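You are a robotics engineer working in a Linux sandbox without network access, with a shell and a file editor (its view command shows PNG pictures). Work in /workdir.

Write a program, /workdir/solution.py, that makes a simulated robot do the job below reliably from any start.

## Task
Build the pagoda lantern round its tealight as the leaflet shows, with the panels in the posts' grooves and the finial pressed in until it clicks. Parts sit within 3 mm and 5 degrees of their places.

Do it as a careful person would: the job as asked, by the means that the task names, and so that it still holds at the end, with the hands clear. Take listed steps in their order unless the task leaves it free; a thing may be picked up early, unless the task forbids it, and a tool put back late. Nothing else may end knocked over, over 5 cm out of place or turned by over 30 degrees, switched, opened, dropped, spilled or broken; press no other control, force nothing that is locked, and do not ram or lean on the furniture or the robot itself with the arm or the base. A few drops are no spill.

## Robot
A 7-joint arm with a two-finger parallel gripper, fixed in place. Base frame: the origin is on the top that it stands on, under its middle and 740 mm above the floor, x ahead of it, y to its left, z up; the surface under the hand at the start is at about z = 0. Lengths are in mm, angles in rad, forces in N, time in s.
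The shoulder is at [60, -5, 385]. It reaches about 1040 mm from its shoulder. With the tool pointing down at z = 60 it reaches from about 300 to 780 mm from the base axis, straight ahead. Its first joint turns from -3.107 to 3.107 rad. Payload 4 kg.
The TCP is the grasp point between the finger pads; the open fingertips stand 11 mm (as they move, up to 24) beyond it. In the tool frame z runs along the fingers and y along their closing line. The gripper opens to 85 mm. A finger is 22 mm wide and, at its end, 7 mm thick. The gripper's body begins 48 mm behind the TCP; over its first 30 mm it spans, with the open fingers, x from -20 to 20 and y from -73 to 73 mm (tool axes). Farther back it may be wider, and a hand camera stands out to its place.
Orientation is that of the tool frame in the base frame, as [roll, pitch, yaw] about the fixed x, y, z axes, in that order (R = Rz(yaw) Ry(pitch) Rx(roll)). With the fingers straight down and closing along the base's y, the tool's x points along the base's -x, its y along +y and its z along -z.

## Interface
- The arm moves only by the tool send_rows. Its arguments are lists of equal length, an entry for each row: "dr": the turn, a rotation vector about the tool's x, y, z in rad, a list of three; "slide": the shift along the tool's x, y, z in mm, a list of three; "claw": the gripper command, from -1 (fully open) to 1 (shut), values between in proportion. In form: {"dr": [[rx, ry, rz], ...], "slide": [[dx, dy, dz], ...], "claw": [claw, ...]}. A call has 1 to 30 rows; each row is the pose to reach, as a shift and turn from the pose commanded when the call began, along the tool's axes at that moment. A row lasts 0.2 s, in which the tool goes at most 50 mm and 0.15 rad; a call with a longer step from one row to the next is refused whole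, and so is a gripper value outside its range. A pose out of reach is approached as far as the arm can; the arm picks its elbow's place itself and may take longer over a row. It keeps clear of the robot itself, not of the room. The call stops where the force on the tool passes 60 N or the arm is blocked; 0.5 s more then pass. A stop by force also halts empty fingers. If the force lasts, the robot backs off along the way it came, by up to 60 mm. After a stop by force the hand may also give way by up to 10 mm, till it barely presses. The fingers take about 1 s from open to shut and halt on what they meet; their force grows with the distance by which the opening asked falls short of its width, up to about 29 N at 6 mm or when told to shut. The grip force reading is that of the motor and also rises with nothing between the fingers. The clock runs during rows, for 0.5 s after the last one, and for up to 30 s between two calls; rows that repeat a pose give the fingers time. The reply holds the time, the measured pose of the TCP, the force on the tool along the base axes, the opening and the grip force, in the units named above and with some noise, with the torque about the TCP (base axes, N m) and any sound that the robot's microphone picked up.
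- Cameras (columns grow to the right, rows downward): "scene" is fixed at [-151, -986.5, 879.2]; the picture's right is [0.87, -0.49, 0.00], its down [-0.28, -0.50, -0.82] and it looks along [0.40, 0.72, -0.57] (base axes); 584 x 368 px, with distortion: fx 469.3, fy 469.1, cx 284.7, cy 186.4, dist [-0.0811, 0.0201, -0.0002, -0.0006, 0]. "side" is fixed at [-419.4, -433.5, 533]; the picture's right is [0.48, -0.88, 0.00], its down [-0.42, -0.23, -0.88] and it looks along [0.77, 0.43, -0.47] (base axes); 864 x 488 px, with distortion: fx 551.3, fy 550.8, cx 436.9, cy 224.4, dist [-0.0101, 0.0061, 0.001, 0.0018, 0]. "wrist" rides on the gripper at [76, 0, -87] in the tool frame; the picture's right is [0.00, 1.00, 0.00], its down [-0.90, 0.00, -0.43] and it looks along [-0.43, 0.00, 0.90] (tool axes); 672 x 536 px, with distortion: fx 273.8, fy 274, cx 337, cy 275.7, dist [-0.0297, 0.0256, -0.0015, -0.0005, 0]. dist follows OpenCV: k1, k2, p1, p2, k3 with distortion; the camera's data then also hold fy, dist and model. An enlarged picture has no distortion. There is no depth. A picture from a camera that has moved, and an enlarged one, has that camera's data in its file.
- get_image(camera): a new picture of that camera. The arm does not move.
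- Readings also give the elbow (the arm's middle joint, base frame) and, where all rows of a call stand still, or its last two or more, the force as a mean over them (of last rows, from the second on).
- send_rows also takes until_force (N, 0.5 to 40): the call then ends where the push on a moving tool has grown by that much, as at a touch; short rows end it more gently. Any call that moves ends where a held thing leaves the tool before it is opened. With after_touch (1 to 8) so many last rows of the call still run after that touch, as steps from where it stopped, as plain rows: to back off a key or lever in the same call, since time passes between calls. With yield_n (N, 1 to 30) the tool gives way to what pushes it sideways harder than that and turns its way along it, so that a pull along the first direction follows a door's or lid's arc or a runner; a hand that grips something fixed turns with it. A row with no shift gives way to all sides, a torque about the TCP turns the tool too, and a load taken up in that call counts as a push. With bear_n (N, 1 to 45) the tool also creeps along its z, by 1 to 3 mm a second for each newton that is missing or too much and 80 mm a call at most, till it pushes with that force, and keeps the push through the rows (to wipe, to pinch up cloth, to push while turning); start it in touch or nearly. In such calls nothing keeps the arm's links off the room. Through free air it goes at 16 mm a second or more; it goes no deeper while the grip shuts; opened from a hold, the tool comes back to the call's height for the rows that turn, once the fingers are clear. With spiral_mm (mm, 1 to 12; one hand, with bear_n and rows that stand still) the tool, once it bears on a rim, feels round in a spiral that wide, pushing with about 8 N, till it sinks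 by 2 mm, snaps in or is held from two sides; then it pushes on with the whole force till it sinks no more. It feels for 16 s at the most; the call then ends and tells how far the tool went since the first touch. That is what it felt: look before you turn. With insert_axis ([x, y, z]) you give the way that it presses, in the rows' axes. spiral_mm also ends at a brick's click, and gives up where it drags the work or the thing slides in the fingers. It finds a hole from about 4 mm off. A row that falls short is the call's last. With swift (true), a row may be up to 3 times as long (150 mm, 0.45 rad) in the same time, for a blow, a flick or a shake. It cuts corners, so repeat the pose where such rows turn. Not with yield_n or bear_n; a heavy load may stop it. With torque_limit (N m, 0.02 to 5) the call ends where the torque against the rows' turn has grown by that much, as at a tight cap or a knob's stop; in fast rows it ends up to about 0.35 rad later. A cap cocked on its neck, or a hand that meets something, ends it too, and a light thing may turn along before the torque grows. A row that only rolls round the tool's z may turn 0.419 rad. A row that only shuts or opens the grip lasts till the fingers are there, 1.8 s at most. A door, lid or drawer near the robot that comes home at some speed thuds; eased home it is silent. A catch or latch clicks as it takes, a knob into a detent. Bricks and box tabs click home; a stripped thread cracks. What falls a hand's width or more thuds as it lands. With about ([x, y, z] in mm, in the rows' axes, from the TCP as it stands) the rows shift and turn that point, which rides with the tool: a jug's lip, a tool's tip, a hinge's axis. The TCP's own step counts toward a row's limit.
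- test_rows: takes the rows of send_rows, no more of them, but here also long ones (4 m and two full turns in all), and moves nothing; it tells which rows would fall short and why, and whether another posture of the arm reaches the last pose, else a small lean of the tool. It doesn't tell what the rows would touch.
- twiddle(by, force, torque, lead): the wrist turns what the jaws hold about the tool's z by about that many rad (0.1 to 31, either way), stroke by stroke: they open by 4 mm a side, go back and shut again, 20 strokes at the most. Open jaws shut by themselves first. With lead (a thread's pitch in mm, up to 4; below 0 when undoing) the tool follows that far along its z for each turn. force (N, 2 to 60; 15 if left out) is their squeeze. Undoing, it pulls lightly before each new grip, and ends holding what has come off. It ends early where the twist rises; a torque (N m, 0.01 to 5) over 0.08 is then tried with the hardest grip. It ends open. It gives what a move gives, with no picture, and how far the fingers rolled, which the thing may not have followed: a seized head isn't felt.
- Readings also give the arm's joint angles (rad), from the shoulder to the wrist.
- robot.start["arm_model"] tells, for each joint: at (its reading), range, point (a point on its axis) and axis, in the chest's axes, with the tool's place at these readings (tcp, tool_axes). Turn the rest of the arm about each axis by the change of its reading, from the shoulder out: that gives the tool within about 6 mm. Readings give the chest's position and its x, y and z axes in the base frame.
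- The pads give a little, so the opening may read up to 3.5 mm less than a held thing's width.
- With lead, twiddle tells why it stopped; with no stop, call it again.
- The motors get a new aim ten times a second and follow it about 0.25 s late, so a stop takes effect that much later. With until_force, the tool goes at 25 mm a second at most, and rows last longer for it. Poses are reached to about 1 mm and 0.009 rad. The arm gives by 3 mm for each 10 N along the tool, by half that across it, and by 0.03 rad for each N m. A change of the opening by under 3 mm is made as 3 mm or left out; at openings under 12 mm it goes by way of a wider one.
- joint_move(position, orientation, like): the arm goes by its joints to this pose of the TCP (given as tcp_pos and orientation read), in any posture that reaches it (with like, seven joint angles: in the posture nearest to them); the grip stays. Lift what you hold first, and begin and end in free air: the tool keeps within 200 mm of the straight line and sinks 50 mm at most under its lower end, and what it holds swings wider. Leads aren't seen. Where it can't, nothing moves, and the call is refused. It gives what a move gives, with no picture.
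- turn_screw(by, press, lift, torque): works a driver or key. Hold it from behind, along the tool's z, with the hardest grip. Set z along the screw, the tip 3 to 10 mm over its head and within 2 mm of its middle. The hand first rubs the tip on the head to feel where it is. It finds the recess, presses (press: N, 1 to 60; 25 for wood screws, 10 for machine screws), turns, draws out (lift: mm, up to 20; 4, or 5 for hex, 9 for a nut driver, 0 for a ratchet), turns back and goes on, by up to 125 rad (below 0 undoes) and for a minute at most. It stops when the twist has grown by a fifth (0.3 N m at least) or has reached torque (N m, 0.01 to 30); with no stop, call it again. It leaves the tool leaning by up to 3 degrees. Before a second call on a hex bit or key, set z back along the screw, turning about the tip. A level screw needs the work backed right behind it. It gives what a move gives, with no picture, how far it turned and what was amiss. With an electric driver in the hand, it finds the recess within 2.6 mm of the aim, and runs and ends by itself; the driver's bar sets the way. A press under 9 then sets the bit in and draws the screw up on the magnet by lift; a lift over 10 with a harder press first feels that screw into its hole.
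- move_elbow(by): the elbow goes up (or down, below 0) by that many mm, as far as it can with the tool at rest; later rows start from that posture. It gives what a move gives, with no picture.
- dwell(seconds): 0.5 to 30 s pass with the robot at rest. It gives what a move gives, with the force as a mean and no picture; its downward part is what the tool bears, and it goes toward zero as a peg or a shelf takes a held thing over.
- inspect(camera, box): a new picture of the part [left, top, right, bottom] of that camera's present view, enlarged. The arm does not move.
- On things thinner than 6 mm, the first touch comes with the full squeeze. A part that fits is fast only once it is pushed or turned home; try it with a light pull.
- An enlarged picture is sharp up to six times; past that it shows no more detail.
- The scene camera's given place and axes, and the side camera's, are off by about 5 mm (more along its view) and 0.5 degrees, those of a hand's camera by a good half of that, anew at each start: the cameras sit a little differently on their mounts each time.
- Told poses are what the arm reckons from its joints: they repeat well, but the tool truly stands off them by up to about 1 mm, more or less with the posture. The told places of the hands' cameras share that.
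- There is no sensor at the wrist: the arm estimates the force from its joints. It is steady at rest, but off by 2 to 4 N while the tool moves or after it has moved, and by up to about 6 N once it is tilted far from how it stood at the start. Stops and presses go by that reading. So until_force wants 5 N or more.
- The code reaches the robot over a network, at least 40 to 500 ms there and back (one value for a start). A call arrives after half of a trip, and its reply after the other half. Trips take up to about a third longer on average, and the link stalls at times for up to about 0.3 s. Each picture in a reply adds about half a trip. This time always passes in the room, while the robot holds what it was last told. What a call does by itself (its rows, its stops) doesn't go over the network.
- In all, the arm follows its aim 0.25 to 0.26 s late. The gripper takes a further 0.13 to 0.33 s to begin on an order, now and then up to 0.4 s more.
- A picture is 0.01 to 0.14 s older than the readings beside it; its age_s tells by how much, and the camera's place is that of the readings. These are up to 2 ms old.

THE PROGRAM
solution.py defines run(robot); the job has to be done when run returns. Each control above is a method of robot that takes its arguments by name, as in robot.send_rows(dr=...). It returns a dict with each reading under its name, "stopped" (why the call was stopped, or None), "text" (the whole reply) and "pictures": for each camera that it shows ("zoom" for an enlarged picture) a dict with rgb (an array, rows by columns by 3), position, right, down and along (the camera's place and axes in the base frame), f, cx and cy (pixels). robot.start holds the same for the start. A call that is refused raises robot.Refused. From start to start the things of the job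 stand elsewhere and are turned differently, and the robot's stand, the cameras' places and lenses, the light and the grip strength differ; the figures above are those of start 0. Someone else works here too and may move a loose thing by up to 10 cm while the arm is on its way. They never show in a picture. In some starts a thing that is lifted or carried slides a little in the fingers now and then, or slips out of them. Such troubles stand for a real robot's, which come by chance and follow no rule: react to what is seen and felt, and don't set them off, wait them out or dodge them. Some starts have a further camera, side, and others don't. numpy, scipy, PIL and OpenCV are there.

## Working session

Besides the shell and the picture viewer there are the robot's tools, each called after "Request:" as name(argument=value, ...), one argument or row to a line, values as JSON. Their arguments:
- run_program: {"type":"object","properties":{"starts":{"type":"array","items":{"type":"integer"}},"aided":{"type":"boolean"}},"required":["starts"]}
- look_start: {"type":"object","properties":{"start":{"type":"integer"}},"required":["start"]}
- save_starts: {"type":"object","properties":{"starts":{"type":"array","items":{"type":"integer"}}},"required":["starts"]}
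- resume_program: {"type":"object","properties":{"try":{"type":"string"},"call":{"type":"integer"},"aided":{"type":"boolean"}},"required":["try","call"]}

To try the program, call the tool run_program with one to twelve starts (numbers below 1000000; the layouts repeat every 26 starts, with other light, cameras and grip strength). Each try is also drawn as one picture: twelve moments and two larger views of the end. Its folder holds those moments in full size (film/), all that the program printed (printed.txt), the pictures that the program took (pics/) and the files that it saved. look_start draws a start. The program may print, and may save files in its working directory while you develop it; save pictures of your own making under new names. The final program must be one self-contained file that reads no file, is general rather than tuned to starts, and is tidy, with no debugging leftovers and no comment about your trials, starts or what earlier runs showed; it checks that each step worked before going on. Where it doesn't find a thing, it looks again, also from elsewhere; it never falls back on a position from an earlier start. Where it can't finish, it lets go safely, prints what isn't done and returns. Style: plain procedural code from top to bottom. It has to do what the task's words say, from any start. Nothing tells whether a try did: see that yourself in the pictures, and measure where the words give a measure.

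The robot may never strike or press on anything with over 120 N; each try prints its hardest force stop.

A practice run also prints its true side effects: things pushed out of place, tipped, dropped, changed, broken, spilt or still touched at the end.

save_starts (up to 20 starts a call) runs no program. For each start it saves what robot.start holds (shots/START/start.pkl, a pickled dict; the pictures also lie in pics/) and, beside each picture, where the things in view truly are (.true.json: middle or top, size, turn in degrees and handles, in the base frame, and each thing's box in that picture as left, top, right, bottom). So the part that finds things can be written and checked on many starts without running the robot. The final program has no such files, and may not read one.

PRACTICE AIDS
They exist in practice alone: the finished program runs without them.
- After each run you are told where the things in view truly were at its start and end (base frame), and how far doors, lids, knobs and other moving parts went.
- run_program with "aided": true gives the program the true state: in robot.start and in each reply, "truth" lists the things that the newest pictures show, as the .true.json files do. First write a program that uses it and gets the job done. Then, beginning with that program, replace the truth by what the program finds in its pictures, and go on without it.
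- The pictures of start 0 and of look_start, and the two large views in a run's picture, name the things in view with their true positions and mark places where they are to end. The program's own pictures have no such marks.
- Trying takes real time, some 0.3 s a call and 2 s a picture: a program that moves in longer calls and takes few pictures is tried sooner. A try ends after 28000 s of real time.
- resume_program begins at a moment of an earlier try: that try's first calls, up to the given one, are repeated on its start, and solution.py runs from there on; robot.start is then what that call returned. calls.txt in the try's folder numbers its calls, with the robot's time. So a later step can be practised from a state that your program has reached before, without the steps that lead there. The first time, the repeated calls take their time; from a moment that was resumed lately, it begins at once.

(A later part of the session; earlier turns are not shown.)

```bash
cd /workdir && cat dev/src/70_handle.py
```

```text
# ---------------------------------------------------------------- taking parts
# A pinch: the point on the part between the pads, how far toward the part's foot the fingertips
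# may go from there, the part's width, the openings asked before and for the grip, the turn of the
# closing line from the part's y, and how far short of its seat the part is let go. The tealight
# is a thin cup that the full squeeze would dent.

Pinch = namedtuple('Pinch', 'point room width opening grip turn short', defaults=(0, 0, 0))
PINCH = {'tealight': Pinch(13 * Z, 5.5, 38, 48, 34.5), 'post': Pinch(103 * Z, 30, 16, 26),
         'panel': Pinch(86 * Z, 30, 3, 13), 'large roof': Pinch(49 * Z, 7.5, 54, 64),
         'upper storey': Pinch(38 * Z, 20, 42, 52), 'small roof': Pinch(40 * Z, 7, 24, 34),
         'finial': Pinch(FINIAL_BALL * Z, 10, 21.6, 44, short=3)}
SKEW_PINCH = {'upper storey': Pinch(38 * Z, 20, 58, 68), 'finial': PINCH['finial']}
FALLEN_PINCH = {'post': Pinch(70 * Z, 30, 16, 26), 'panel': Pinch(84 * Z, 30, PANEL_WIDTH, 85, turn=90, short=45)}
LEANS = (0, 8, -8, 16, -16, 22, -22, 28, -28, 34, -34, 40, -40, 46, -46, 52, -52, 58, -58)
PAD_POINTS = np.array([(0, inward) for inward in np.arange(11, 4, -0.5)] + [(s * across, 4.5) for across in range(1, 9) for s in (1, -1)])
Way = namedtuple('Way', 'cost thing pose pinch pick goal')


def backed(hands, distance):
    return hands @ pose(z=-distance)


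def overreach(hand, down, room):
    """By how much the fingertips pass the room in that direction, for each of the pad points."""
    x, _, z = down @ hand[:3, :3]
    return np.maximum(11 * abs(x) - PAD_POINTS[:, 0] * x + PAD_POINTS[:, 1] * z - room, 0)


def grasps(name, T, pinch, skews=(0,)):
    """The poses of the hand at which it could pinch a part at T, the part's poses in the hand, and
    how unhandy each is. A part that is pinched at a skew is taken to turn square to the pads."""
    point = apply(T, pinch.point)
    axes = np.array([(T @ variant @ pose(yaw=pinch.turn))[:3, 1] for variant in variants(name)])
    axes = axes[np.abs(axes[:, 2]) < min(np.abs(axes[:, 2]).min() + 0.2, 0.72)]
    hands, grips, costs = [], [], []
    for skew, axis, lean in product(skews, axes, LEANS):
        roll = -np.degrees(np.arcsin(axis[2]))
        hand = pose(*point, heading(axis) + 90 + skew, 0, 180 + roll) @ pose(pitch=-lean)
        table = overreach(hand, -Z, point[2] - min(1.5, point[2] - 2) - abs(axis[2]) * (pinch.width / 2 + 10))
        foot = overreach(hand, -T[:3, 2], pinch.room)
        best = np.argmin(10 * table + foot)
        across, inward = PAD_POINTS[best]
        hands.append(raised(hand, max(table[best], foot[best] * (tilt(T) < 30))) @ pose(-across, 0, inward - fingertip(pinch.width)))
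        grips.append(inv(hands[-1]) @ pose(*point, skew) @ pose(*-point) @ T)
        costs.append(0.3 * abs(lean) + 0.5 * abs(skew) + 0.5 * abs(roll))
    return np.array(hands).reshape(-1, 4, 4), np.array(grips).reshape(-1, 4, 4), np.array(costs)


def trouble(hands, thing, pinch, rise):
    """How awkward it is to work on the thing at each of these poses and to leave; infinite where it can't be done."""
    cost = np.full(len(hands), np.inf)
    stages = [hands, backed(hands, 25), backed(hands, 50), pose(z=rise) @ hands]
    reach = np.min([slack(stage) for stage in stages], axis=0)
    good, balls = (reach > 0) & (hands[:, 2, 2] < 0), hand_balls(pinch.opening)
    if good.any():
        tips = np.vstack([balls[:FINGER_BALLS], hand_balls(pinch.width)[:FINGER_BALLS]])
        fingers = np.min([clearance(stage[good], tips, (thing,)) for stage in stages], axis=0)
        body = np.min([clearance(stage[good], balls[FINGER_BALLS:], (thing,)) for stage in stages], axis=0)
        spin = np.degrees(np.abs(posture(hands[good])[0][:, 6]))
        cost[good] = np.where((fingers > 0.3) & (body > 2), 0.4 * np.maximum(30 - reach[good], 0) + 0.02 * spin
                              + np.maximum(16 - body, 0) + np.maximum(6 - fingers, 0), np.inf)
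    return cost


def place_trouble(goals, grips, thing, pinch, rise):
    """The same for putting the thing down, by grip and goal. A view along a long part shows it poorly."""
    hands = (pose(z=pinch.short) @ np.array(goals)[None] @ inv(grips)[:, None])
    cost, level = np.full(hands.shape[:2], np.inf), np.abs(hands[..., 2, 1]) < 0.2
    hands = hands[level]
    if len(hands):
        slant = np.degrees(np.arccos(np.clip(-hands[:, 2, 2], -1, 1)))
        end_on = (thing['name'] in ('post', 'panel')) & (hands[:, 2, 0] > 0.5)
        cost[level] = trouble(hands, thing, pinch, rise) + 0.3 * slant + 0.3 * np.maximum(slant - 60, 0) + 12 * end_on
    return cost


def holds_on(thing, skewed=False):
    """The ways to take a thing where it is: its pose, a pinch, and the hand's poses, grips and costs."""
    name, poses = thing['name'], [thing['pose']]
    pinches = [(PINCH[name], (0,))]
    if name in LENGTH and tilt(thing['pose']) > 45:
        poses.append(end_for_end(name, thing['pose']))
        pinches += [(FALLEN_PINCH[name], (0,))] if name in FALLEN_PINCH else []
    if skewed and name in SKEW_PINCH:
        pinches.append((SKEW_PINCH[name], (11, -11, 22, -22, 33, -33, 45, -45)))
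    holds = []
    for T, (pinch, skews) in product(poses, pinches):
        picks, grips, cost = grasps(name, T, pinch, skews)
        if len(picks):
            cost += trouble(picks, thing, pinch, 30 if in_rack(thing) else 8) + 8 * (pinch is not PINCH[name])
            for failed in thing.get('failed', ()):
                cost += 25 * (norm((picks[:, :3, :3] - failed[:3, :3]).reshape(-1, 9)) < 0.45)
            good = cost < np.inf
            holds += [(T, pinch, picks[good], grips[good], cost[good])] * bool(good.any())
    return holds


def plan(thing, holds, goals, rise):
    """The best way to bring a thing to one of the goals, or None."""
    ways = []
    for T, pinch, picks, grips, cost in holds:
        cost = cost[:, None] + place_trouble(goals, grips, thing, pinch, rise)
        pick, goal = np.unravel_index(cost.argmin(), cost.shape)
        if cost[pick, goal] < np.inf:
            ways.append(Way(cost[pick, goal], thing, T, pinch, picks[pick], goal))
            log('plan', thing['name'], 'cost', cost[pick, goal], 'pick', polar(picks[pick]).round(), 'place', polar(goals[goal] @ inv(grips[pick])).round())
    return min(ways, key=lambda way: way.cost, default=None)


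def squared(name, pinch, grip):
    """The pose in the hand that a part has taken as the pads shut on it, unless it has jammed askew."""
    point = apply(grip, pinch.point)
    axis = max(((grip @ variant @ pose(yaw=pinch.turn))[:3, 1] for variant in variants(name)), key=lambda a: a[1])
    jammed = name == 'upper storey' and S['gap'] > PINCH[name].width + 2
    return pose(point[0], 0, point[2]) @ twist(np.r_[0, 0, 0, turn_between(axis, Y) * (not jammed)]) @ pose(*-point) @ grip


def pinching(name, pinch):
    return max(PINCH[name].width - 4, 1.2) < S['gap'] < pinch.width + 2 and S['reply']['grasp_force'] > 2.5


def holding():
    """Whether the part is still between the fingers. One that is not is let out of the reckoning."""
    thing = S['held']
    if thing is not None and not pinching(thing['name'], S['pinch']):
        log('LOST', thing['name'], desc(S['hand']), 'true', true_of(thing))
        thing['pose'], S['held'] = S['hand'] @ S['grip'], None
    return S['held'] is not None


def lift():
    """Draw the held part up till it is clear of what it stood in, or as far as the stand allows."""
    thing, start = S['held'], S['aim']
    up = (start @ S['grip'])[:3, 2] if 3 < tilt(start @ S['grip']) < 40 else Z
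    rises = np.r_[4:25:4, 30:120:8]
    hands, balls = np.array([shifted(start, rise * up) for rise in rises]), load_balls()[0]
    under = (stand_distance(apply(start, balls[:, :3]) + rises[:, None, None] * up) - balls[:, 3]).min(axis=1) < 5
    free = (clearance(hands, part_balls(thing['name'], S['grip']), (thing,)) > 7) & (rises >= 16)
    follow(hands[:min(free.argmax() + 1 if free.any() else 7, max(under.argmax(), 1) if under.any() else len(hands))])


def take(way):
    """Pinch a thing and lift it. Gives 'held', 'gone' if it is not where it was, or 'failed'."""
    _, thing, T, pinch, pick, _ = way
    name, offset, thing['pose'] = thing['name'], inv(T) @ pick, T
    top = outline(name, T)[:, 2].max()
    lowest = apply(pick, [(x, 0, fingertip(pinch.opening)) for x in (-11, 11)])[:, 2].min()
    back = min((top + 10 - lowest) / -pick[2, 2], 50)
    thing.setdefault('failed', []).append(pick)
    set_gap(pinch.opening)
    if not travel(backed(pick, back)):
        log('NO ROUTE to pick', polar(S['hand']).round())
        return 'failed'
    T, share = measure(thing, snap(outline(name, T, 8)), 2, 3)
    log('take', name, desc(T), 'moved', untwist(inv(thing['pose']) @ T)[:3], share, 'true', true_of(thing))
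    if share < 0.45:
        return 'gone'
    thing['pose'] = T
    pick = T @ offset
    go(backed(pick, back))
    stopped = follow(np.concatenate([line(S['aim'], backed(pick, 5), 5), line(backed(pick, 5), pick, 1.7)]), until_force=8)
    if not stopped or norm(S['hand'][:3, 3] - pick[:3, 3]) < 2:
        set_gap(pinch.grip)
        log('gap', S['gap'], S['reply']['grasp_force'], untwist(inv(pick) @ S['hand'])[:3])
        if pinching(name, pinch):
            S.update(held=thing, pinch=pinch, grip=squared(name, pinch, inv(S['hand']) @ T))
            thing['failed'] = []
            lift()
            return 'held' if holding() else 'gone'
    log('TAKE FAILED', stopped, untwist(inv(pick) @ S['hand'])[:3])
    set_gap(pinch.opening)
    go(backed(pick, back), 10)
    return 'failed'


# ---------------------------------------------------------------- putting parts in place

DITHER = [(0, 0), (0, 0), (0, 0), (1, 0), (-1, 0), (0, 0.8), (0, -0.8), (2, 0), (-2, 0), (3, 0), (-3, 0), (0, 1.6), (0, -1.6)]


def see_held(pic, felt=False):
    """Measure how the held part sits in the fingers, in which it may have slid down, unless the height
    of its foot was felt. Gives whether it was seen where it was thought to be."""
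    thing = S['held']
    name, expected = thing['name'], S['hand'] @ S['grip']
    frame = pose(*apply(expected, S['pinch'].point * (not felt)), heading(S['hand'][:3, 1]) - 90)
    squeezed = S['hand'] @ np.diag([1, min(S['gap'] / PINCH[name].width, 1), 1, 1]) @ S['grip']
    tries = [(0, (2, 0.3, 0.5, 0.3, 2, 0.4))] if felt else [(slide, (0.5, 0.3, 2, 0.3, 0.8, 0.4)) for slide in (0, -5, -10, -15)]
    tries.append((0, (3, 0.5, 0.6 if felt else 6, 0.5, 7, 1)))
    fits = [fit([pic], name, raised(squeezed, slide), raised(frame, slide), spread, in_the_way(thing)) for slide, spread in tries]
    best = np.argmax([found[1] for found in fits] - np.r_[0, [0.02] * (len(fits) - 2), 0.1])
    T, share = fits[best][0] @ inv(squeezed) @ expected, fits[best][1]
    d = untwist(inv(frame) @ T @ inv(expected) @ frame)
    log('held', name, d[:3], np.degrees(d[3:]), share, np.array([found[1] for found in fits]))
    if share > 0.45:
        S['grip'], thing['pose'] = inv(S['hand']) @ T, T
    return share > 0.45 and abs(d[2]) < 2


def move_lantern(base, T):
    """Take it that this part of the lantern stands at T, and the rest of the lantern with it."""
    change = T @ inv(base['pose'])
    for thing in S['things']:
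        if thing.get('built'):
            thing['pose'] = change @ thing['pose']


def see_base(pic, base):
    """Measure the part of the lantern that takes the next one. False if it is not where it was."""
    T, share = measure(base, pic, 1.5, 1.0)
    log('base', base['name'], desc(T), untwist(inv(base['pose']) @ T)[:3], share)
    if share > 0.45:
        move_lantern(base, T)
    return share > 0.45


def find_lantern():
    """Look for the lantern from above, as it may have been moved."""
    top = (built('large roof') or built('plinth'))[0]
    standing = [thing for thing in S['things'] if thing.get('built')]
    for spin in (0, 80, -80):
        if look_down_on(middle(top), 330, spin):
            pic = snap()
            everything, S['things'] = S['things'], [thing for thing in S['things'] if not thing.get('built')]
            poses = [T for _, T in guesses([pic], top['name'], 3, middle(top), 160, top['pose'][2, 3])]
            S['things'] = everything
            for T in [top['pose']] + poses:
                T = min((T @ variant for variant in variants(top['name'])), key=lambda V: norm(untwist(inv(top['pose']) @ V)[3:]))
                T, share = measure(dict(name=top['name'], pose=T), snap(outline(top['name'], T, 14)), 4, 6, (0,), standing)
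                log('lantern', desc(T), share)
                if share > 0.55:
                    move_lantern(top, T)
                    return True
    return False


def see_posts(pic):
    for post in built('post'):
        T, share, _ = fit([pic], 'post', post['pose'], post['pose'] @ pose(z=16), (0.3, 0.3, 0.15, 0.5, 0.5, 1.5), in_the_way(post))
        log('  post top', apply(inv(built('plinth')[0]['pose']) @ T, POST_LENGTH * Z), share)
        if share > 0.6:
            post['pose'] = T


def entry_pose(name, seat):
    """Where a part must be as it enters. The posts' heads lead the panels and the large roof."""
    if name not in ('panel', 'large roof'):
        return seat
    heads = np.array([apply(inv(seat) @ post['pose'], POST_LENGTH * Z)[:2] for post in built('post')])
    if name == 'panel':
        heads = heads[np.abs(heads[:, 1]) < 20]
    due = np.sign(heads) * SOCKET_AT * (1, name != 'panel')
    yaw = (due[:, 0] * heads[:, 1] - due[:, 1] * heads[:, 0]).sum() / (due ** 2).sum()
    return seat @ pose(*heads.mean(axis=0), 0, np.degrees(yaw))


def lower(entry, seat, depth):
    """Line the held part up over its place and lower it till it touches. Gives the height of its
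    foot over the seat."""
    out = inv(S['grip'])
    above = max((S['aim'] @ S['grip'])[2, 3] - entry[2, 3] - depth, 12)
    go(raised(entry, depth + above) @ out, 15)
    follow([raised(entry, depth + height) @ out for height in np.r_[above - 4:10:-4, 9, 7, 5.5, 4.5]], until_force=7)
    e = untwist(inv(entry) @ S['hand'] @ S['grip'])
    log('  lined up', e[:2], np.degrees(e[3:]))
    heights = np.r_[np.arange(depth + 3.5, depth - 3, -0.8), np.arange(depth - 3, 3, -4.8), np.arange(min(3, depth - 3), -4, -1)]
    way = untwist(inv(entry) @ seat)
    hands = np.array([raised(entry @ twist(way * np.clip(1 - h / depth, 0, 1)), h) @ out for h in heights])
    for force in (6, 12):
        stopped = follow(hands[hands[:, 2, 3] < S['aim'][2, 3]], until_force=force)
        e = untwist(inv(seat) @ S['hand'] @ S['grip'])
        log('  lowered', e[:3], np.degrees(e[3:]), bool(stopped), S['reply']['wrist_force'])
        if not 2 < e[2] < depth - 3 or not holding():
            break
    return e[2]


def let_go():
    thing = S['held']
    thing['pose'], S['held'] = S['hand'] @ S['grip'], None
    set_gap(S['pinch'].opening)
    go(backed(S['aim'], 36), 6)


def seated(thing, seat):
    """Look whether the part that was let go sits in its place: True, False, or None if it is not seen there."""
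    name = thing['name']
    for again in (False, True):
        if again and not look_down_on(apply(seat, PINCH[name].point), 220):
            break
        pic, frame = snap(outline(name, seat, 8)), seat @ pose(*PINCH[name].point / 2)
        T, share, _ = fit([pic], name, seat, frame, (0.8, 0.8, 1, 0.8, 0.8, 1), in_the_way(thing))
        if share < 0.7:
            other = fit([pic], name, seat, frame, (3, 3, 5, 6, 6, 4), in_the_way(thing))
            T, share = other[:2] if other[1] > share + 0.15 else (T, share)
        off = inv(seat) @ T
        log('placed', name, desc(off), share, 'true', true_of(dict(thing, pose=T)))
        if share > 0.5:
            thing['pose'] = T
            return bool(norm(off[:2, 3]) < 2.8 and off[2, 3] < (7 if name == 'finial' else 2.8)
                        and tilt(off) < {'post': 4.5, 'finial': 12}.get(name, 2.5))
    return None


def put(base, local, depth, view):
    """Put the held part on its base at that pose in the base's frame; it goes in by depth. Where its
    height in the fingers is in doubt, its foot is first set on the rim to feel that.
    Gives 'placed', 'gone' if the part is lost, or 'failed'."""
    thing = S['held']
    name, doubt, felt = thing['name'], False, False
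    for dither in DITHER:
        over = raised(base['pose'] @ local, depth + view[2]) @ inv(S['grip'])
        away, outward = np.cross(over[:3, 1], Z), base['pose'][:3, :2] @ local[:2, 3] / SOCKET_AT
        aside = view[0] * away + view[1] * outward
        there = any(travel(shifted(over, share * aside)) for share in (1, 0.5, 0) if holding())
        if not holding():
            return 'gone'
        if not there:
            log('NO ROUTE to place', polar(S['hand']).round())
            return 'failed'
        thing['pose'] = S['hand'] @ S['grip']
        pic = snap(np.vstack([outline(name, thing['pose'], 3), outline(base['name'], base['pose'], 3)]))
        doubt |= not see_held(pic, felt)
        if not see_base(pic, base):
            before = base['pose']
            if not find_lantern():
                return 'failed' if holding() else 'gone'
            if norm(before[:3, 3] - base['pose'][:3, 3]) > 3 or not travel(over):
                continue
        if name in ('panel', 'large roof'):
            see_posts(pic)
        feeling = doubt and not felt
        seat, on_rim = base['pose'] @ local, 5 * feeling * over[:3, 1]
        entry = shifted(entry_pose(name, seat), dither[0] * away + dither[1] * over[:3, 1])
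        S['clicked'] = False
        height = lower(shifted(entry, on_rim), shifted(seat, on_rim), depth)
        if not holding():
            break
        if not feeling and height < (depth - 2.5 if felt else max(depth - 10, 2.5)):
            let_go()
            break
        log('MISSED', name, height, 'feeling' * feeling)
        doubt, felt = True, feeling or height > depth - 2.5
        if felt:
            S['grip'] = inv(S['hand']) @ raised(S['hand'] @ S['grip'], depth - height)
        go(raised(S['aim'], 10 if felt else 10 + depth - height), 3)
    else:
        return 'failed'
    return {True: 'placed', False: 'failed', None: 'gone'}[seated(thing, seat)]


def press_home(finial):
    """Press the finial's tip down with a shut fingertip till it clicks."""
    set_gap(0)
    for _ in range(3):
        if S['clicked']:
            break
        tip = apply(finial['pose'], 48 * Z)
        bearing = heading(tip - SHOULDER)
        hands = [hand_pose(tip, bearing + spin, lean) @ pose(0, 3.5, -fingertip(0))
                 for lean in (0, 8, -8, 16, -16) for spin in (0, 45, -45, 90, -90, 135, -135)]
        if not first_clear([raised(T, 22) for T in hands], 8):
            return False
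        over = inv(finial['pose']) @ raised(S['aim'], -22)
        T, share, _ = fit([snap(outline('finial', finial['pose'], 12))], 'finial', finial['pose'], finial['pose'],
                          (0.8, 0.8, 1, 1.5, 1.5, 0.01), in_the_way(finial))
        log('finial', desc(T), share)
        touch = shifted(finial['pose'] @ over, (apply(T, 48 * Z) - tip) * (share > 0.5))
        go(raised(touch, 6), 5)
        go(raised(touch, -8), 1, until_force=6)
        log('touch', S['hand'][:3, 3] - touch[:3, 3], S['reply']['wrist_force'])
        start = S['aim']
        for depth in np.arange(3, 18, 2.0):
            if S['reply']['wrist_force'][2] > (25 if S['clicked'] else 48) or go(raised(start, -depth), 1):
                break
            log('press', depth, S['hand'][:3, 3] - touch[:3, 3], S['reply']['wrist_force'], S['clicked'])
        go(raised(touch, 22), 4)
    return S['clicked']
```

```bash
cd /workdir && cat dev/src/80_run.py dev/src/89_log.py; cat dev/drop.py dev/dropdata.py dev/build.sh
```

```text
# ---------------------------------------------------------------- the job
# A step: the part, what it goes on, its poses there, how deep it goes in, and how far back, outward
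# and up from its way in it is held so that the hand's camera sees both clearly.

POSTS = [pose(yaw=90 * k) @ pose(SOCKET_AT, SOCKET_AT, SOCKET_FLOOR) for k in range(4)]
PANELS = [pose(yaw=90 * k) @ pose(0, SOCKET_AT, PLINTH_TOP) for k in range(4)]
POST_TOP = SOCKET_FLOOR + POST_LENGTH
STEPS = ([('tealight', 'plinth', [pose(z=RECESS_FLOOR)], PLINTH_TOP - RECESS_FLOOR, (0, 0, 22))]
         + [('post', 'plinth', POSTS, PLINTH_TOP - SOCKET_FLOOR, (20, 0, 16))] * 4
         + [('panel', 'plinth', PANELS, POST_TOP - PLINTH_TOP, (15, 36, 30))] * 4
         + [('large roof', 'plinth', [pose(z=POST_TOP - 7)], 7, (70, 0, 25)),
            ('upper storey', 'large roof', [pose(z=45)], 9, (10, 0, 22)),
            ('small roof', 'upper storey', [pose(z=43)], 7, (55, 0, 20)),
            ('finial', 'small roof', [pose(z=35)], 10, (0, 0, 16))])


def begin(robot):
    S.clear()
    S.update(robot=robot, claw=-1.0, held=None, clicked=False, things=[], racks=[], wide=[], filled=np.ones(MAP_CELLS, bool),
             table=np.zeros(MAP_CELLS[:2], bool), model=robot.start['arm_model'])
    S['filled'][box_distance(grid_points(CELL, 80), np.eye(4), STAND) < 50] = False
    note(dict(robot.start, **{'joint angles': S['model']['at']}))
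    shots = robot.start['pictures']
    S['mount'] = S['told mount'] = inv(S['hand']) @ camera_pose(shots['wrist'])
    S['lens'] = picture(shots['wrist'], True)
    S['fixed'] = [picture(shots[name], False) for name in shots if name != 'wrist']
    for pic in S['fixed']:
        pic['wood'] = wood_colour(pic)
    map_walls(S['fixed'])
    carve(S['fixed'])
    draw_in()
    S['wood'] = wood_colour(snap())


def find_kit():
    """Find the plinth, set the hand's camera right by it, and find the parts. False if there is no plinth."""
    pics = survey()
    find('plinth', 1, pics)
    for _ in range(4):
        plinth = loose('plinth')
        if plinth and calibrate(plinth[0]):
            plinth[0]['built'] = True
            break
        find_again('plinth', plinth[0]['pose'][:3, 3] if plinth else None)
    else:
        return False
    for name, count in KIT.items():
        if name != 'plinth':
            find(name, count, pics)
    carve(S['fixed'] + S['wide'])
    make_room(built('plinth')[0])
    return True


def look_round(thing):
    """Map what stands near a thing, the wooden holder included."""
    if look_down_on(middle(thing), 300):
        pic = wide_picture()
        if not loose('holder'):
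            find('holder', 1, [pic], middle(thing), 150)


def free_spots(thing):
    """Points on bare table with room for a thing, the nearest first."""
    size = norm(np.ptp(outline(thing['name'], np.eye(4)), axis=0)[:2 if 'roof' in thing['name'] else 3]) / 2
    ground = grid_points(40).reshape(-1, 3)
    ground = ground[(np.abs(norm(ground - SHOULDER * (1, 1, 0)) - 440) < 140) & (ground[:, 0] > 100)]
    rings = [ground + (r * np.cos(a), r * np.sin(a), 18) for r in (0, size / 2 + 15, size + 30) for a in np.arange(8) * np.pi / 4]
    ground = ground[room_at(np.array(rings), np.zeros(len(ground)), (thing,)).min(axis=0) > 12]
    return ground[np.argsort(norm(ground - middle(thing)))]


def rests_at(name, spot):
    """The poses in which a part can rest on that spot."""
    return [pose(*spot, yaw) @ rest for rest in LIES[name] for yaw in range(0, 360, 30)]


def alike(name, poses):
    """Those poses and the ones that look the same."""
    poses = poses + [end_for_end(name, T) for T in poses if name in LENGTH]
    return [T @ variant for T in poses for variant in variants(name)]


def set_down(T):
    """Put the held part on the table at that pose. False if it is still held."""
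    thing, out = S['held'], inv(S['grip'])
    if travel(raised(T, 30) @ out) and holding():
        see_held(snap(outline(thing['name'], S['hand'] @ S['grip'], 8)))
        out = inv(S['grip'])
        follow([raised(T, h) @ out for h in np.r_[25:5:-5, 5:-8:-1]], until_force=6)
        height = (S['hand'] @ S['grip'])[2, 3] - T[2, 3]
        log('set down', height)
        if holding() and height < 10:
            let_go()
            thing['pose'] = T
        elif holding():
            go(raised(S['aim'], 25), 5)
    return not holding()


def shift(thing, goals, rise):
    """Move a thing that can't be brought to its goal as it lies to a spot from which it can."""
    name, holds = thing['name'], holds_on(thing, True)
    for spot in free_spots(thing)[:60:4] if holds else ():
        there = [dict(name=name, pose=T) for T in rests_at(name, spot)]
        onward = sorted(filter(None, (plan(other, holds_on(other), goals, rise) for other in there)), key=lambda way: way.cost)
        onward = alike(name, [way.thing['pose'] for way in onward if way.cost < onward[0].cost + 25][:8])
        way = plan(thing, holds, onward, 30) if onward else None
        if way:
            outcome = take(way)
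            if outcome == 'held':
                set_down(onward[way.goal])
            return outcome
    return None


def put_back(thing):
    """Set the held part down on a free spot."""
    for spot in free_spots(thing)[:40:4]:
        poses = alike(thing['name'], rests_at(thing['name'], spot))
        cost = place_trouble(poses, S['grip'][None], thing, S['pinch'], 30)[0]
        if not holding() or (cost.min() < np.inf and set_down(poses[cost.argmin()])):
            break


def build(name, base_name, places, depth, view):
    """Take one part of a kind and put it in one of the places that are still empty."""
    base = built(base_name)[0]
    places = [local for local in places if all(norm((base['pose'] @ local - other['pose'])[:3, 3]) > 15 for other in built(name))]
    options = [local @ variant for local in places for variant in variants(name)]
    thing, looked, rise = None, False, depth + view[2]
    for _ in range(8):
        if not loose(name) and not find_again(name, None):
            return False
        if name in ('tealight', 'finial') and not looked:
            looked = True
            look_round(loose(name)[0])
        goals = [base['pose'] @ option for option in options]
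        parts = [part for part in loose(name) if part is thing] or loose(name)
        way = min(filter(None, (plan(part, holds_on(part), goals, rise) for part in parts)), key=lambda way: way.cost, default=None)
        if not way and not looked:
            looked = True
            look_round(parts[0])
            look_round(base)
            continue
        thing = way.thing if way else parts[0]
        outcome = take(way) if way else shift(thing, goals, rise)
        if outcome is None:
            return False
        if way and outcome == 'held':
            outcome = put(base, options[way.goal], depth, view)
        if outcome == 'placed':
            thing['built'] = True
            return True
        if holding():
            put_back(thing)
            if holding():
                return False
        if outcome == 'gone':
            find_again(name, middle(thing) * (1, 1, 0))
    return False


def site_trouble(T):
    """How awkward the worst of the lantern's lower parts is to place with the plinth at T."""
    worst = 0
    for name, _, places, depth, view in STEPS[1], STEPS[5], STEPS[9]:
        _, grips, cost = grasps(name, np.eye(4), PINCH[name])
        cost = cost[:, None] + place_trouble([T @ local for local in places], grips, dict(name=name), PINCH[name], depth + view[2])
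        worst = max(worst, cost.min(axis=0).max())
    return worst


def fingertip_poses(point, leans):
    """Poses of the shut hand that have its lowest corner level with the point and its tips round it."""
    bearing = heading(point - SHOULDER)
    return np.array([hand_pose(point + 11 * np.sin(np.radians(abs(lean))) * Z, bearing + spin, lean) @ pose(z=-fingertip(0))
                     for lean in leans for spin in (0, 30, -30, 60, -60, 90, -90, 120, -120, 150, -150)])


def make_room(plinth):
    """Where the robot's stand leaves no room to build, slide the plinth a little, by a fingertip in its recess."""
    everything, S['things'] = S['things'], [thing for thing in S['things'] if thing is not plinth]
    rim = apply(plinth['pose'], [(x, y, 20) for x in (-68, 0, 68) for y in (-68, 0, 68)])
    now, best = site_trouble(plinth['pose']), None
    for distance in (40, 80, 120):
        moves = [pose(yaw=a)[:3, 0] * distance for a in range(0, 360, 20)] if now > 45 and not best else ()
        moves = [d for d in moves if room_at(np.vstack([rim + d / 2, rim + d]), np.zeros(18)).min() > 12]
        best = min(filter(lambda p: p[0] < min(now - 20, 80), ((site_trouble(shifted(plinth['pose'], d)), d) for d in moves)),
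                   key=lambda p: p[0], default=best)
    S['things'] = everything
    log('site', now, best)
    if best:
        d = best[1] * (1 + 10 / norm(best[1]))
        hands = fingertip_poses(apply(plinth['pose'], (RECESS_FLOOR + 1.5) * Z), (0, 12, -12, 22, -22, 30, -30))
        cost = sum(trouble(pose(*end) @ hands, plinth, Pinch(Z, 0, 0, 0), 30) for end in (0 * d, d))
        set_gap(0)
        if cost.min() < np.inf and travel(raised(hands[cost.argmin()], 25)):
            go(hands[cost.argmin()], 4, until_force=7)
            log('in recess', S['hand'][:3, 3] - hands[cost.argmin()][:3, 3], S['reply']['wrist_force'])
            go(shifted(S['aim'], d), 4, until_force=28)
            log('slid', S['hand'][:3, 3] - hands[cost.argmin()][:3, 3], S['reply']['wrist_force'])
            go(raised(S['aim'], 30), 6)
            plinth['pose'] = shifted(plinth['pose'], best[1])
        set_gap(85)
        find_lantern()


def withdraw():
    """Take the hand up and away from the lantern."""
    bearing = polar(S['hand'])[0]
    first_clear(from_polar(np.array([(bearing * share, 400, 440, 0, 0, 0) for share in (1, 0.5, 0)])))


def finish(steps):
    for step in steps:
        checkpoint(len([t for t in S['things'] if t.get('built')]))  # dev
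        if not build(*step):
            return step[0] + ' not in place'
    checkpoint(len([t for t in S['things'] if t.get('built')]))  # dev
    return None if press_home(built('finial')[0]) else 'finial not heard to click'


def run(robot):
    robot = Counted(robot)  # dev
    begin(robot)
    undone = finish(STEPS) if find_kit() else 'plinth not found'
    withdraw()
    report()  # dev
    print('Not done: ' + undone if undone else 'The lantern is built and the finial clicked.')


def desc(T):
    return np.r_[T[:3, 3], Rotation.from_matrix(T[:3, :3]).as_euler('xyz', degrees=True)].round(2)


def log(*a):
    import time
    np.set_printoptions(suppress=True, linewidth=200, precision=2)
    print('[%d %.0f %.0f]' % (getattr(S.get('robot'), 'calls', 0), S.get('reply', {}).get('clock', 0), time.process_time()),
          *[round(float(v), 2) if isinstance(v, (float, np.floating)) else v for v in a], file=open('log.txt', 'a'), flush=True)


KNOWN = ('stopped', 'text', 'clock', 'tcp_pos', 'orientation', 'wrist_force', 'ft_torque', 'finger_gap', 'grasp_force', 'joint angles', 'elbow',
         "joints allow a turn about the tool's z of", 'chest position', 'chest axes', 'truth', 'pictures', 'taken', 'mean force', 'stops so far')


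def true_of(thing):
    key = thing['name'].split()[-1] if 'roof' not in thing['name'] else thing['name']
    found = [t for t in S.get('truth', []) if key in t['name']]
    if not found:
        return None
    t = min(found, key=lambda t: norm(np.array(t['centre']) - middle(thing)))
    return t['centre'], t['yaw'], t['tilt'], t['foot_top_z']


class Counted:
    def __init__(self, robot, calls=0):
        self.robot, self.calls, self.start, self.Refused = robot, calls, robot.start, robot.Refused

    def __getattr__(self, name):
        def call(**k):
            r = getattr(self.robot, name)(**k)
            self.calls += 1
            if 'joint angles' in r:
                print(self.calls, name, np.round(r['tcp_pos']), np.round(r['joint angles'], 2), r['finger_gap'], r['grasp_force'], file=open('joints.txt', 'a'))
            if r.get('truth'):
                S['truth'] = r['truth']
            extra = {key: v for key, v in r.items() if key not in KNOWN and not key.startswith('stopped in') and 'times; it' not in key}
            if (r.get('stopped') and 'as much as was asked' not in r['stopped']) or (extra and name != 'move_elbow'):
                log('REPLY', name, r.get('stopped'), extra)
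            return r
        return call


def checkpoint(tag):
    import pickle
    slim = lambda p: {k: (v.astype(np.uint8) if k == 'rgb' else v) for k, v in p.items() if k in ('rgb', 'f', 'centre', 'told', 'hand', 'gap', 'wood')}
    state = {k: v for k, v in S.items() if k not in ('robot', 'distance', 'wide', 'fixed', 'lens', 'filled', 'reply', 'pinch')}
    state.update(filled=np.packbits(S['filled']), lens=slim(S['lens']), calls=S['robot'].calls, reply={k: v for k, v in S['reply'].items() if k != 'pictures'})
    import gzip
    pickle.dump(state, gzip.open('state_%s_%d.pkl.gz' % (tag, S['robot'].calls), 'wb', 1))


def restore(path):
    import pickle, gzip
    S.clear()
    S.update(pickle.load(gzip.open(path, 'rb')))
    S['filled'] = np.unpackbits(S['filled'])[:np.prod(MAP_CELLS)].reshape(MAP_CELLS).astype(bool)
    S['lens']['rgb'] = S['lens']['rgb'].astype(np.float32)
    S['wide'], S['fixed'] = [], []
    S.setdefault('clicked', False)
    carve([])


plain_fit = fit


def fit(pics, name, T, prior, spread, others=(), coarse=True):
    import pickle, sys
    found = plain_fit(pics, name, T, prior, spread, others, coarse)
    if 'robot' in S:
        frames = [sys._getframe(k).f_code.co_name for k in (1, 2, 3, 4)]
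        record = dict(pic={k: pics[0][k] for k in ('f', 'centre', 'told', 'hand', 'gap')}, args=(name, T, prior, spread, others, coarse), found=found[:2],
                      frames=frames, mount=S['mount'], wood=S['wood'], calls=S['robot'].calls, true=true_of(dict(name=name, pose=found[0])))
        pickle.dump(record, open('fits.pkl', 'ab'))
    return found


def report():
    import resource
    log('END rss', resource.getrusage(resource.RUSAGE_SELF).ru_maxrss // 1000)


def keep_scene(name, pics, point):
    if 'robot' in S:
        S['scene'] = (name, [slimmed(p) for p in pics], point, S.get('truth'))
        checkpoint('scene')
        del S['scene']


plain_lift, DROPPED = lift, []


def lift():
    plain_lift()
    name = S['held']['name']
    key = (name, len(built(name)))
    if key not in DROPPED and name in DROP and holding():
        DROPPED.append(key)
        rng = np.random.default_rng(len(DROPPED) + int(abs(S['hand'][0, 3])))
        for _ in range(20):
            T = shifted(S['aim'], (*rng.uniform(-22, 22, 2), rng.uniform(30, 120))) @ twist(np.r_[0, 0, 0, rng.uniform(-0.12, 0.12, 3)])
            if len(clear_ones([T], 5)):
                go(raised(S['aim'], 25)); go(T)
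                S['claw'] = -1.0
                follow([S['aim']] * 5)
                log('NOTE dropped', key)
                break


DROP = %s


plain_lift, DROPPED = lift, []


def lift():
    plain_lift()
    name = S['held']['name']
    key = (name, len(built(name)))
    if key not in DROPPED and name in DROP and holding():
        DROPPED.append(key)
        rng = np.random.default_rng(len(DROPPED) + int(abs(S['hand'][0, 3])))
        for _ in range(20):
            T = shifted(S['aim'], (*rng.uniform(-22, 22, 2), rng.uniform(30, 120))) @ twist(np.r_[0, 0, 0, rng.uniform(-0.12, 0.12, 3)])
            if len(clear_ones([T], 5)):
                go(raised(S['aim'], 25)); go(T)
                S['claw'] = -1.0
                follow([S['aim']] * 5)
                log('NOTE dropped', key)
                break


DROP = ('tealight','post','panel','large roof','upper storey','small roof','finial')


def finish(steps):
    for step in steps[:5] + steps[5:9] + steps[9:]:
        name = step[0]
        parts = [p for p in loose(name) if not p.get('done')]
        holds = [(h[4].min(), p, h) for p in parts for h in holds_on(p)]
        if not holds: continue
        _, p, h = min(holds, key=lambda x: x[0])
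        DROPPED.clear()
        out = take(Way(0, p, h[0], h[1], h[2][h[4].argmin()], 0))
        if out != 'gone': 
            log('NOTE', out); 
            if holding(): put_back(p)
            continue
        forget([p]); n = len(S['things'])
        set_gap(85)
        miss = find_round(name, 1, middle(p) * (1, 1, 0))
        log('NOTE result', name, miss, [(t['centre'], t['tilt'], t['foot_top_z']) for t in S['truth'] if name.split()[-1] in t['name'] and (t['tilt'] > 3 or name not in ('post', 'panel'))])
        for t in S['things'][n:]: t['done'] = True
    return 'data'
#!/bin/bash
# usage: build.sh [extra files]  -> solution.py
cd /workdir; cat dev/src/[0-9]*.py "$@" > solution.py; python3 -m py_compile solution.py && wc -l solution.py
```

```bash
cd /workdir && dev/build.sh && for s in 0 13; do echo == $s; grep -E "NOTE|FOUND|confirm" runs/031_start$s/log.txt | cut -c1-260; done
```

```text
2024 solution.py
== 0
[102 223 27] NOTE dropped ('tealight', 0)
[113 249 28] confirm tealight [ 208.05 -335.43    0.51    0.04    0.05    0.  ] 0.71
[113 249 28] NOTE result tealight 0 [([208.0, -336.0, 17.0], 0, [0.0, 33.0])]
[126 284 29] NOTE dropped ('post', 0)
[138 312 31] confirm post [654.8  188.65   8.32   0.03   0.02  44.52] 0.64
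[138 312 31] NOTE result post 0 []
[150 339 31] NOTE dropped ('post', 0)
[170 373 65] FOUND post [693.8  211.92  30.73  -0.37  41.52 147.37] 41.52 0.87 [661.22 232.33  74.16] true ([662.0, 232.0, 74.0], -122.0, 42, [25.0, 122.0])
[170 373 65] NOTE result post 0 [([662.0, 232.0, 74.0], 42, [25.0, 122.0])]
[182 434 66] NOTE dropped ('post', 0)
[196 468 68] confirm post [735.41 268.35   8.1   -0.04  -0.18  41.43] 0.62
[196 468 68] NOTE result post 0 [([662.0, 232.0, 74.0], 42, [25.0, 122.0])]
[208 495 68] NOTE dropped ('post', 0)
[226 533 95] FOUND post [729.22 315.94   4.52   0.02  43.92 -43.76] 43.92 0.82 [758.27 288.1   46.3 ] true ([758.0, 288.0, 47.0], -134.0, 44, [0.0, 94.0])
[226 533 95] NOTE result post 0 [([758.0, 288.0, 47.0], 44, [0.0, 94.0]), ([662.0, 232.0, 74.0], 42, [25.0, 122.0])]
[238 585 96] NOTE dropped ('panel', 0)
[266 644 116] FOUND panel [615.98 297.7   35.03 -89.87  -9.4  -45.22] 89.87 0.94 [650.75 332.23  35.14] true ([651.0, 332.0, 36.0], -45.0, 90, [28.0, 44.0])
[266 644 116] NOTE result panel 0 [([651.0, 332.0, 36.0], 90, [28.0, 44.0])]
[278 684 116] NOTE dropped ('panel', 0)
[293 719 122] confirm panel [624.3  364.57   8.02  -0.6   -0.15  45.28] 0.37
[293 719 134] FOUND panel [888.42 351.23   7.83  82.65 -10.14 -74.56] 82.77 0.85 [841.28 339.36  14.  ] true ([841.0, 340.0, 15.0], -74.0, 98, [0.0, 30.0])
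[293 719 134] NOTE result panel 0 [([650.0, 331.0, 30.0], 90, [28.0, 31.0]), ([841.0, 340.0, 15.0], 98, [0.0, 30.0])]
[305 759 134] NOTE dropped ('panel', 0)
[319 792 139] confirm panel [653.02 229.67   8.45  -0.35  -0.1  151.23] 0.31
[319 792 139] NOTE result panel 0 [([605.0, 434.0, 16.0], 108, [-1.0, 33.0]), ([650.0, 331.0, 30.0], 90, [28.0, 31.0]), ([841.0, 340.0, 15.0], 98, [0.0, 30.0])]
[331 820 139] NOTE dropped ('large roof', 0)
[350 860 142] confirm large roof [229.91  79.27   0.34   0.13   0.03  35.19] 0.95
[350 860 142] NOTE result large roof 0 [([230.0, 79.0, 27.0], 0, [0.0, 54.0]), ([89.0, -285.0, 23.0], 0, [0.0, 45.0])]
[363 890 143] NOTE dropped ('upper storey', 0)
[377 927 145] confirm upper storey [ 524.09 -247.72    1.04   -0.      0.02   91.77] 0.55
[377 927 145] NOTE result upper storey 0 [([521.0, -249.0, 21.0], 90, [0.0, 42.0])]
[389 956 146] NOTE dropped ('small roof', 0)
[401 984 149] confirm small roof [  54.05 -291.29    0.28   -0.26   -0.38   20.85] 0.93
[401 984 149] NOTE result small roof 0 [([230.0, 79.0, 27.0], 0, [0.0, 54.0]), ([54.0, -292.0, 23.0], 0, [0.0, 45.0])]
[414 1018 149] NOTE dropped ('finial', 0)
[427 1049 153] confirm finial [ 485.51 -189.51   16.86  179.91   74.12  116.27] 0.73
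[427 1049 153] NOTE result finial 0 [([496.0, -211.0, 10.0], 106, [-7.0, 28.0])]
== 13
[116 274 29] NOTE dropped ('tealight', 0)
[143 337 43] FOUND tealight [ 499.22 -228.32   25.3   164.71  -38.99   66.66] 138.57 0.95 [ 503.32 -224.47   17.89] true ([508.0, -221.0, 13.0], 142.0, 138, [-14.0, 40.0])
[143 337 43] NOTE result tealight 0 [([508.0, -221.0, 13.0], 138, [-14.0, 40.0])]
[155 375 43] NOTE dropped ('post', 0)
[178 430 78] FOUND post [573.45  96.81  33.56 -44.12  88.51  27.16] 88.93 0.81 [592.05 151.74  34.64] true ([592.0, 152.0, 35.0], 162.0, 89, [26.0, 44.0])
[178 430 78] NOTE result post 0 [([592.0, 152.0, 35.0], 89, [26.0, 44.0])]
[191 494 79] NOTE dropped ('post', 0)
[210 541 82] confirm post [648.86 146.5    8.     0.06  -0.04  40.51] 0.59
[210 541 82] NOTE result post 0 [([592.0, 152.0, 35.0], 89, [26.0, 44.0])]
[223 576 82] NOTE dropped ('post', 0)
[250 639 119] FOUND post [674.79 256.46   7.05  81.94  88.92 126.39] 89.85 0.84 [716.18 297.08   7.21] true ([716.0, 297.0, 8.0], -136.0, 90, [0.0, 16.0])
[250 639 119] NOTE result post 0 [([716.0, 297.0, 8.0], 90, [0.0, 16.0]), ([592.0, 152.0, 35.0], 89, [26.0, 44.0])]
[262 700 120] NOTE dropped ('post', 0)
[291 770 158] FOUND post [768.5  222.35   6.85 -82.8  -87.87 124.77] 89.73 0.76 [725.37 183.56   7.12] true ([725.0, 184.0, 8.0], -48.0, 90, [0.0, 16.0])
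[291 770 158] NOTE result post 0 [([716.0, 297.0, 8.0], 90, [0.0, 16.0]), ([725.0, 184.0, 8.0], 90, [0.0, 16.0]), ([592.0, 152.0, 35.0], 89, [26.0, 44.0])]
[303 828 158] NOTE dropped ('panel', 0)
[328 883 178] FOUND panel [ 558.36  330.15   28.37  -89.57    0.15 -136.89] 89.57 0.83 [591.85 294.38  28.74] true ([592.0, 295.0, 30.0], -137.0, 90, [28.0, 31.0])
[328 883 178] NOTE result panel 0 [([592.0, 295.0, 30.0], 90, [28.0, 31.0])]
[354 958 184] confirm panel [501.24 239.33   6.7    0.07  -0.04  45.02] 0.94
[354 958 184] NOTE result panel 0 [([592.0, 295.0, 30.0], 90, [28.0, 31.0])]
[366 988 184] NOTE dropped ('panel', 0)
[378 1013 189] confirm panel [598.28 147.     7.63   1.58  -1.14  72.01] 0.49
[378 1013 201] FOUND panel [ 687.7   124.36   16.84    9.73  -16.98 -143.11] 19.5 0.56 [694.01 139.45  63.03] true ([558.0, 182.0, 57.0], -135.0, 2, [8.0, 106.0])
[378 1013 201] NOTE result panel 0 [([592.0, 295.0, 30.0], 90, [28.0, 31.0]), ([553.0, 184.0, 67.0], 90, [28.0, 107.0])]
[388 1057 201] NOTE failed
[400 1084 201] NOTE dropped ('large roof', 0)
[418 1126 205] confirm large roof [ 283.27 -112.33   -0.13    0.13    0.02   38.05] 0.94
[418 1126 205] NOTE result large roof 0 [([284.0, -112.0, 27.0], 0, [0.0, 54.0]), ([-4.0, -288.0, 23.0], 0, [0.0, 45.0])]
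[431 1158 205] NOTE dropped ('upper storey', 0)
[458 1231 226] FOUND upper storey [   7.86 -399.16   21.05  -26.77  -89.49   -5.72] 89.55 0.75 [ -13.23 -385.73   21.25] true ([-13.0, -386.0, 21.0], -123.0, 90, [0.0, 42.0])
[458 1231 226] NOTE result upper storey 0 [([-13.0, -386.0, 21.0], 90, [0.0, 42.0])]
[482 1303 229] confirm small roof [  -5.02 -287.73    0.91   -0.02    0.09    6.54] 0.95
[482 1303 229] NOTE result small roof 0 [([284.0, -112.0, 27.0], 0, [0.0, 54.0]), ([-5.0, -288.0, 23.0], 0, [0.0, 45.0])]
[497 1340 230] NOTE dropped ('finial', 0)
[512 1377 234] confirm finial [ 389.36 -304.53   16.29 -179.94   74.34  153.17] 0.71
[512 1377 234] NOTE result finial 0 [([411.0, -315.0, 10.0], 106, [-11.0, 31.0])]
```

```bash
cd /workdir
cat dev/sub.py; cat dev/t16.py | head -40; cat dev/ev.sh; ls runs/031_start0 runs/031_start13 | grep scene | tr '\n' ' '
```

```text
def sub(f,a,b):
    f='/workdir/dev/src/'+[x for x in __import__('os').listdir('/workdir/dev/src') if x.startswith(str(f))][0]
    s=open(f).read(); assert s.count(a)==1,(f,a,s.count(a)); open(f,'w').write(s.replace(a,b))
def between(f,a,b,new):
    f='/workdir/dev/src/'+[x for x in __import__('os').listdir('/workdir/dev/src') if x.startswith(str(f))][0]
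    s=open(f).read(); i=s.index(a); j=s.index(b,i) if b else len(s); open(f,'w').write(s[:i]+new+s[j:])
exec(open('/workdir/dev/why.py').read())
import time
real_log=log
for run,T in (('028_start5',pose(29,-158,0,66)),('028_start23',None),('027_start12',None)):
    last_state(run); th=loose('upper storey')
    if not th: th=[dict(name='upper storey',pose=T)]; S['things']+=th
    th=th[0]; base=built('large roof')[0]; goals=[base['pose']@pose(z=45)@v for v in variants('upper storey')]
    print(run,[len(h[2]) for h in holds_on(th,True)])
    way=plan(th,holds_on(th),goals,31)
    if not way:
        def take(w):
            real_log('TAKE',w.cost,polar(w.pick).round(),w.pinch.width); global WAY; WAY=w; return 'x'
        log=lambda *a:None
        t=time.time(); shift(th,goals,31); print(time.time()-t); way=WAY; log=real_log
    S['gap']=way.pinch.opening; S['claw']=1-S['gap']/42.5
    r=route(S['hand'],backed(way.pick,25),*load_balls()); print('route',None if r is None else len(r))
    S.update(held=th,pinch=way.pinch,grip=inv(way.pick)@th['pose'],aim=way.pick,hand=way.pick,gap=45,claw=1)
    def follow(h,**k): print('lift',(h[-1]-S['aim'])[:3,3]); S['aim']=S['hand']=h[-1]
    lift(); r=route(S['hand'],from_polar(np.array([(0,450,300,0,0,0.)]))[0],*load_balls()); print('route out',None if r is None else len(r))
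restore(glob.glob('runs/027_start11/state_1_*')[0])
set_gap=lambda g:None
def travel(T): print('travel',polar(T).round(),route(S['hand'],T,*load_balls()) is not None); return False
find_lantern=lambda:None
t=time.time(); make_room(built('plinth')[0]); print(time.time()-t)
#!/bin/bash
# usage: ev.sh run  -> notable events of each start
for d in /workdir/runs/$1_start*; do echo "== $(basename $d) $(tail -n1 $d/log.txt | cut -c1-40) | $(tail -n1 $d/printed.txt | cut -c1-100)"; grep -E "LOST|MISSED|NO ROUTE|TAKE FAILED|REPLY|lantern|set down|NOTE" $d/log.txt | grep -v "'heard': 'snap'" | sed 's/  */ /g; s/the commanded pose now.*got//' | cut -c1-${W:-170} | head -n ${2:-8}; done
state_scene_112.pkl.gz state_scene_135.pkl.gz state_scene_162.pkl.gz state_scene_193.pkl.gz state_scene_217.pkl.gz state_scene_250.pkl.gz state_scene_289.pkl.gz state_scene_316.pkl.gz state_scene_345.pkl.gz state_scene_373.pkl.gz state_scene_400.pkl.gz state_scene_426.pkl.gz state_scene_126.pkl.gz state_scene_167.pkl.gz state_scene_202.pkl.gz state_scene_235.pkl.gz state_scene_275.pkl.gz state_scene_315.pkl.gz state_scene_348.pkl.gz state_scene_377.pkl.gz state_scene_413.pkl.gz state_scene_443.pkl.gz state_scene_479.pkl.gz state_scene_509.pkl.gz 
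```

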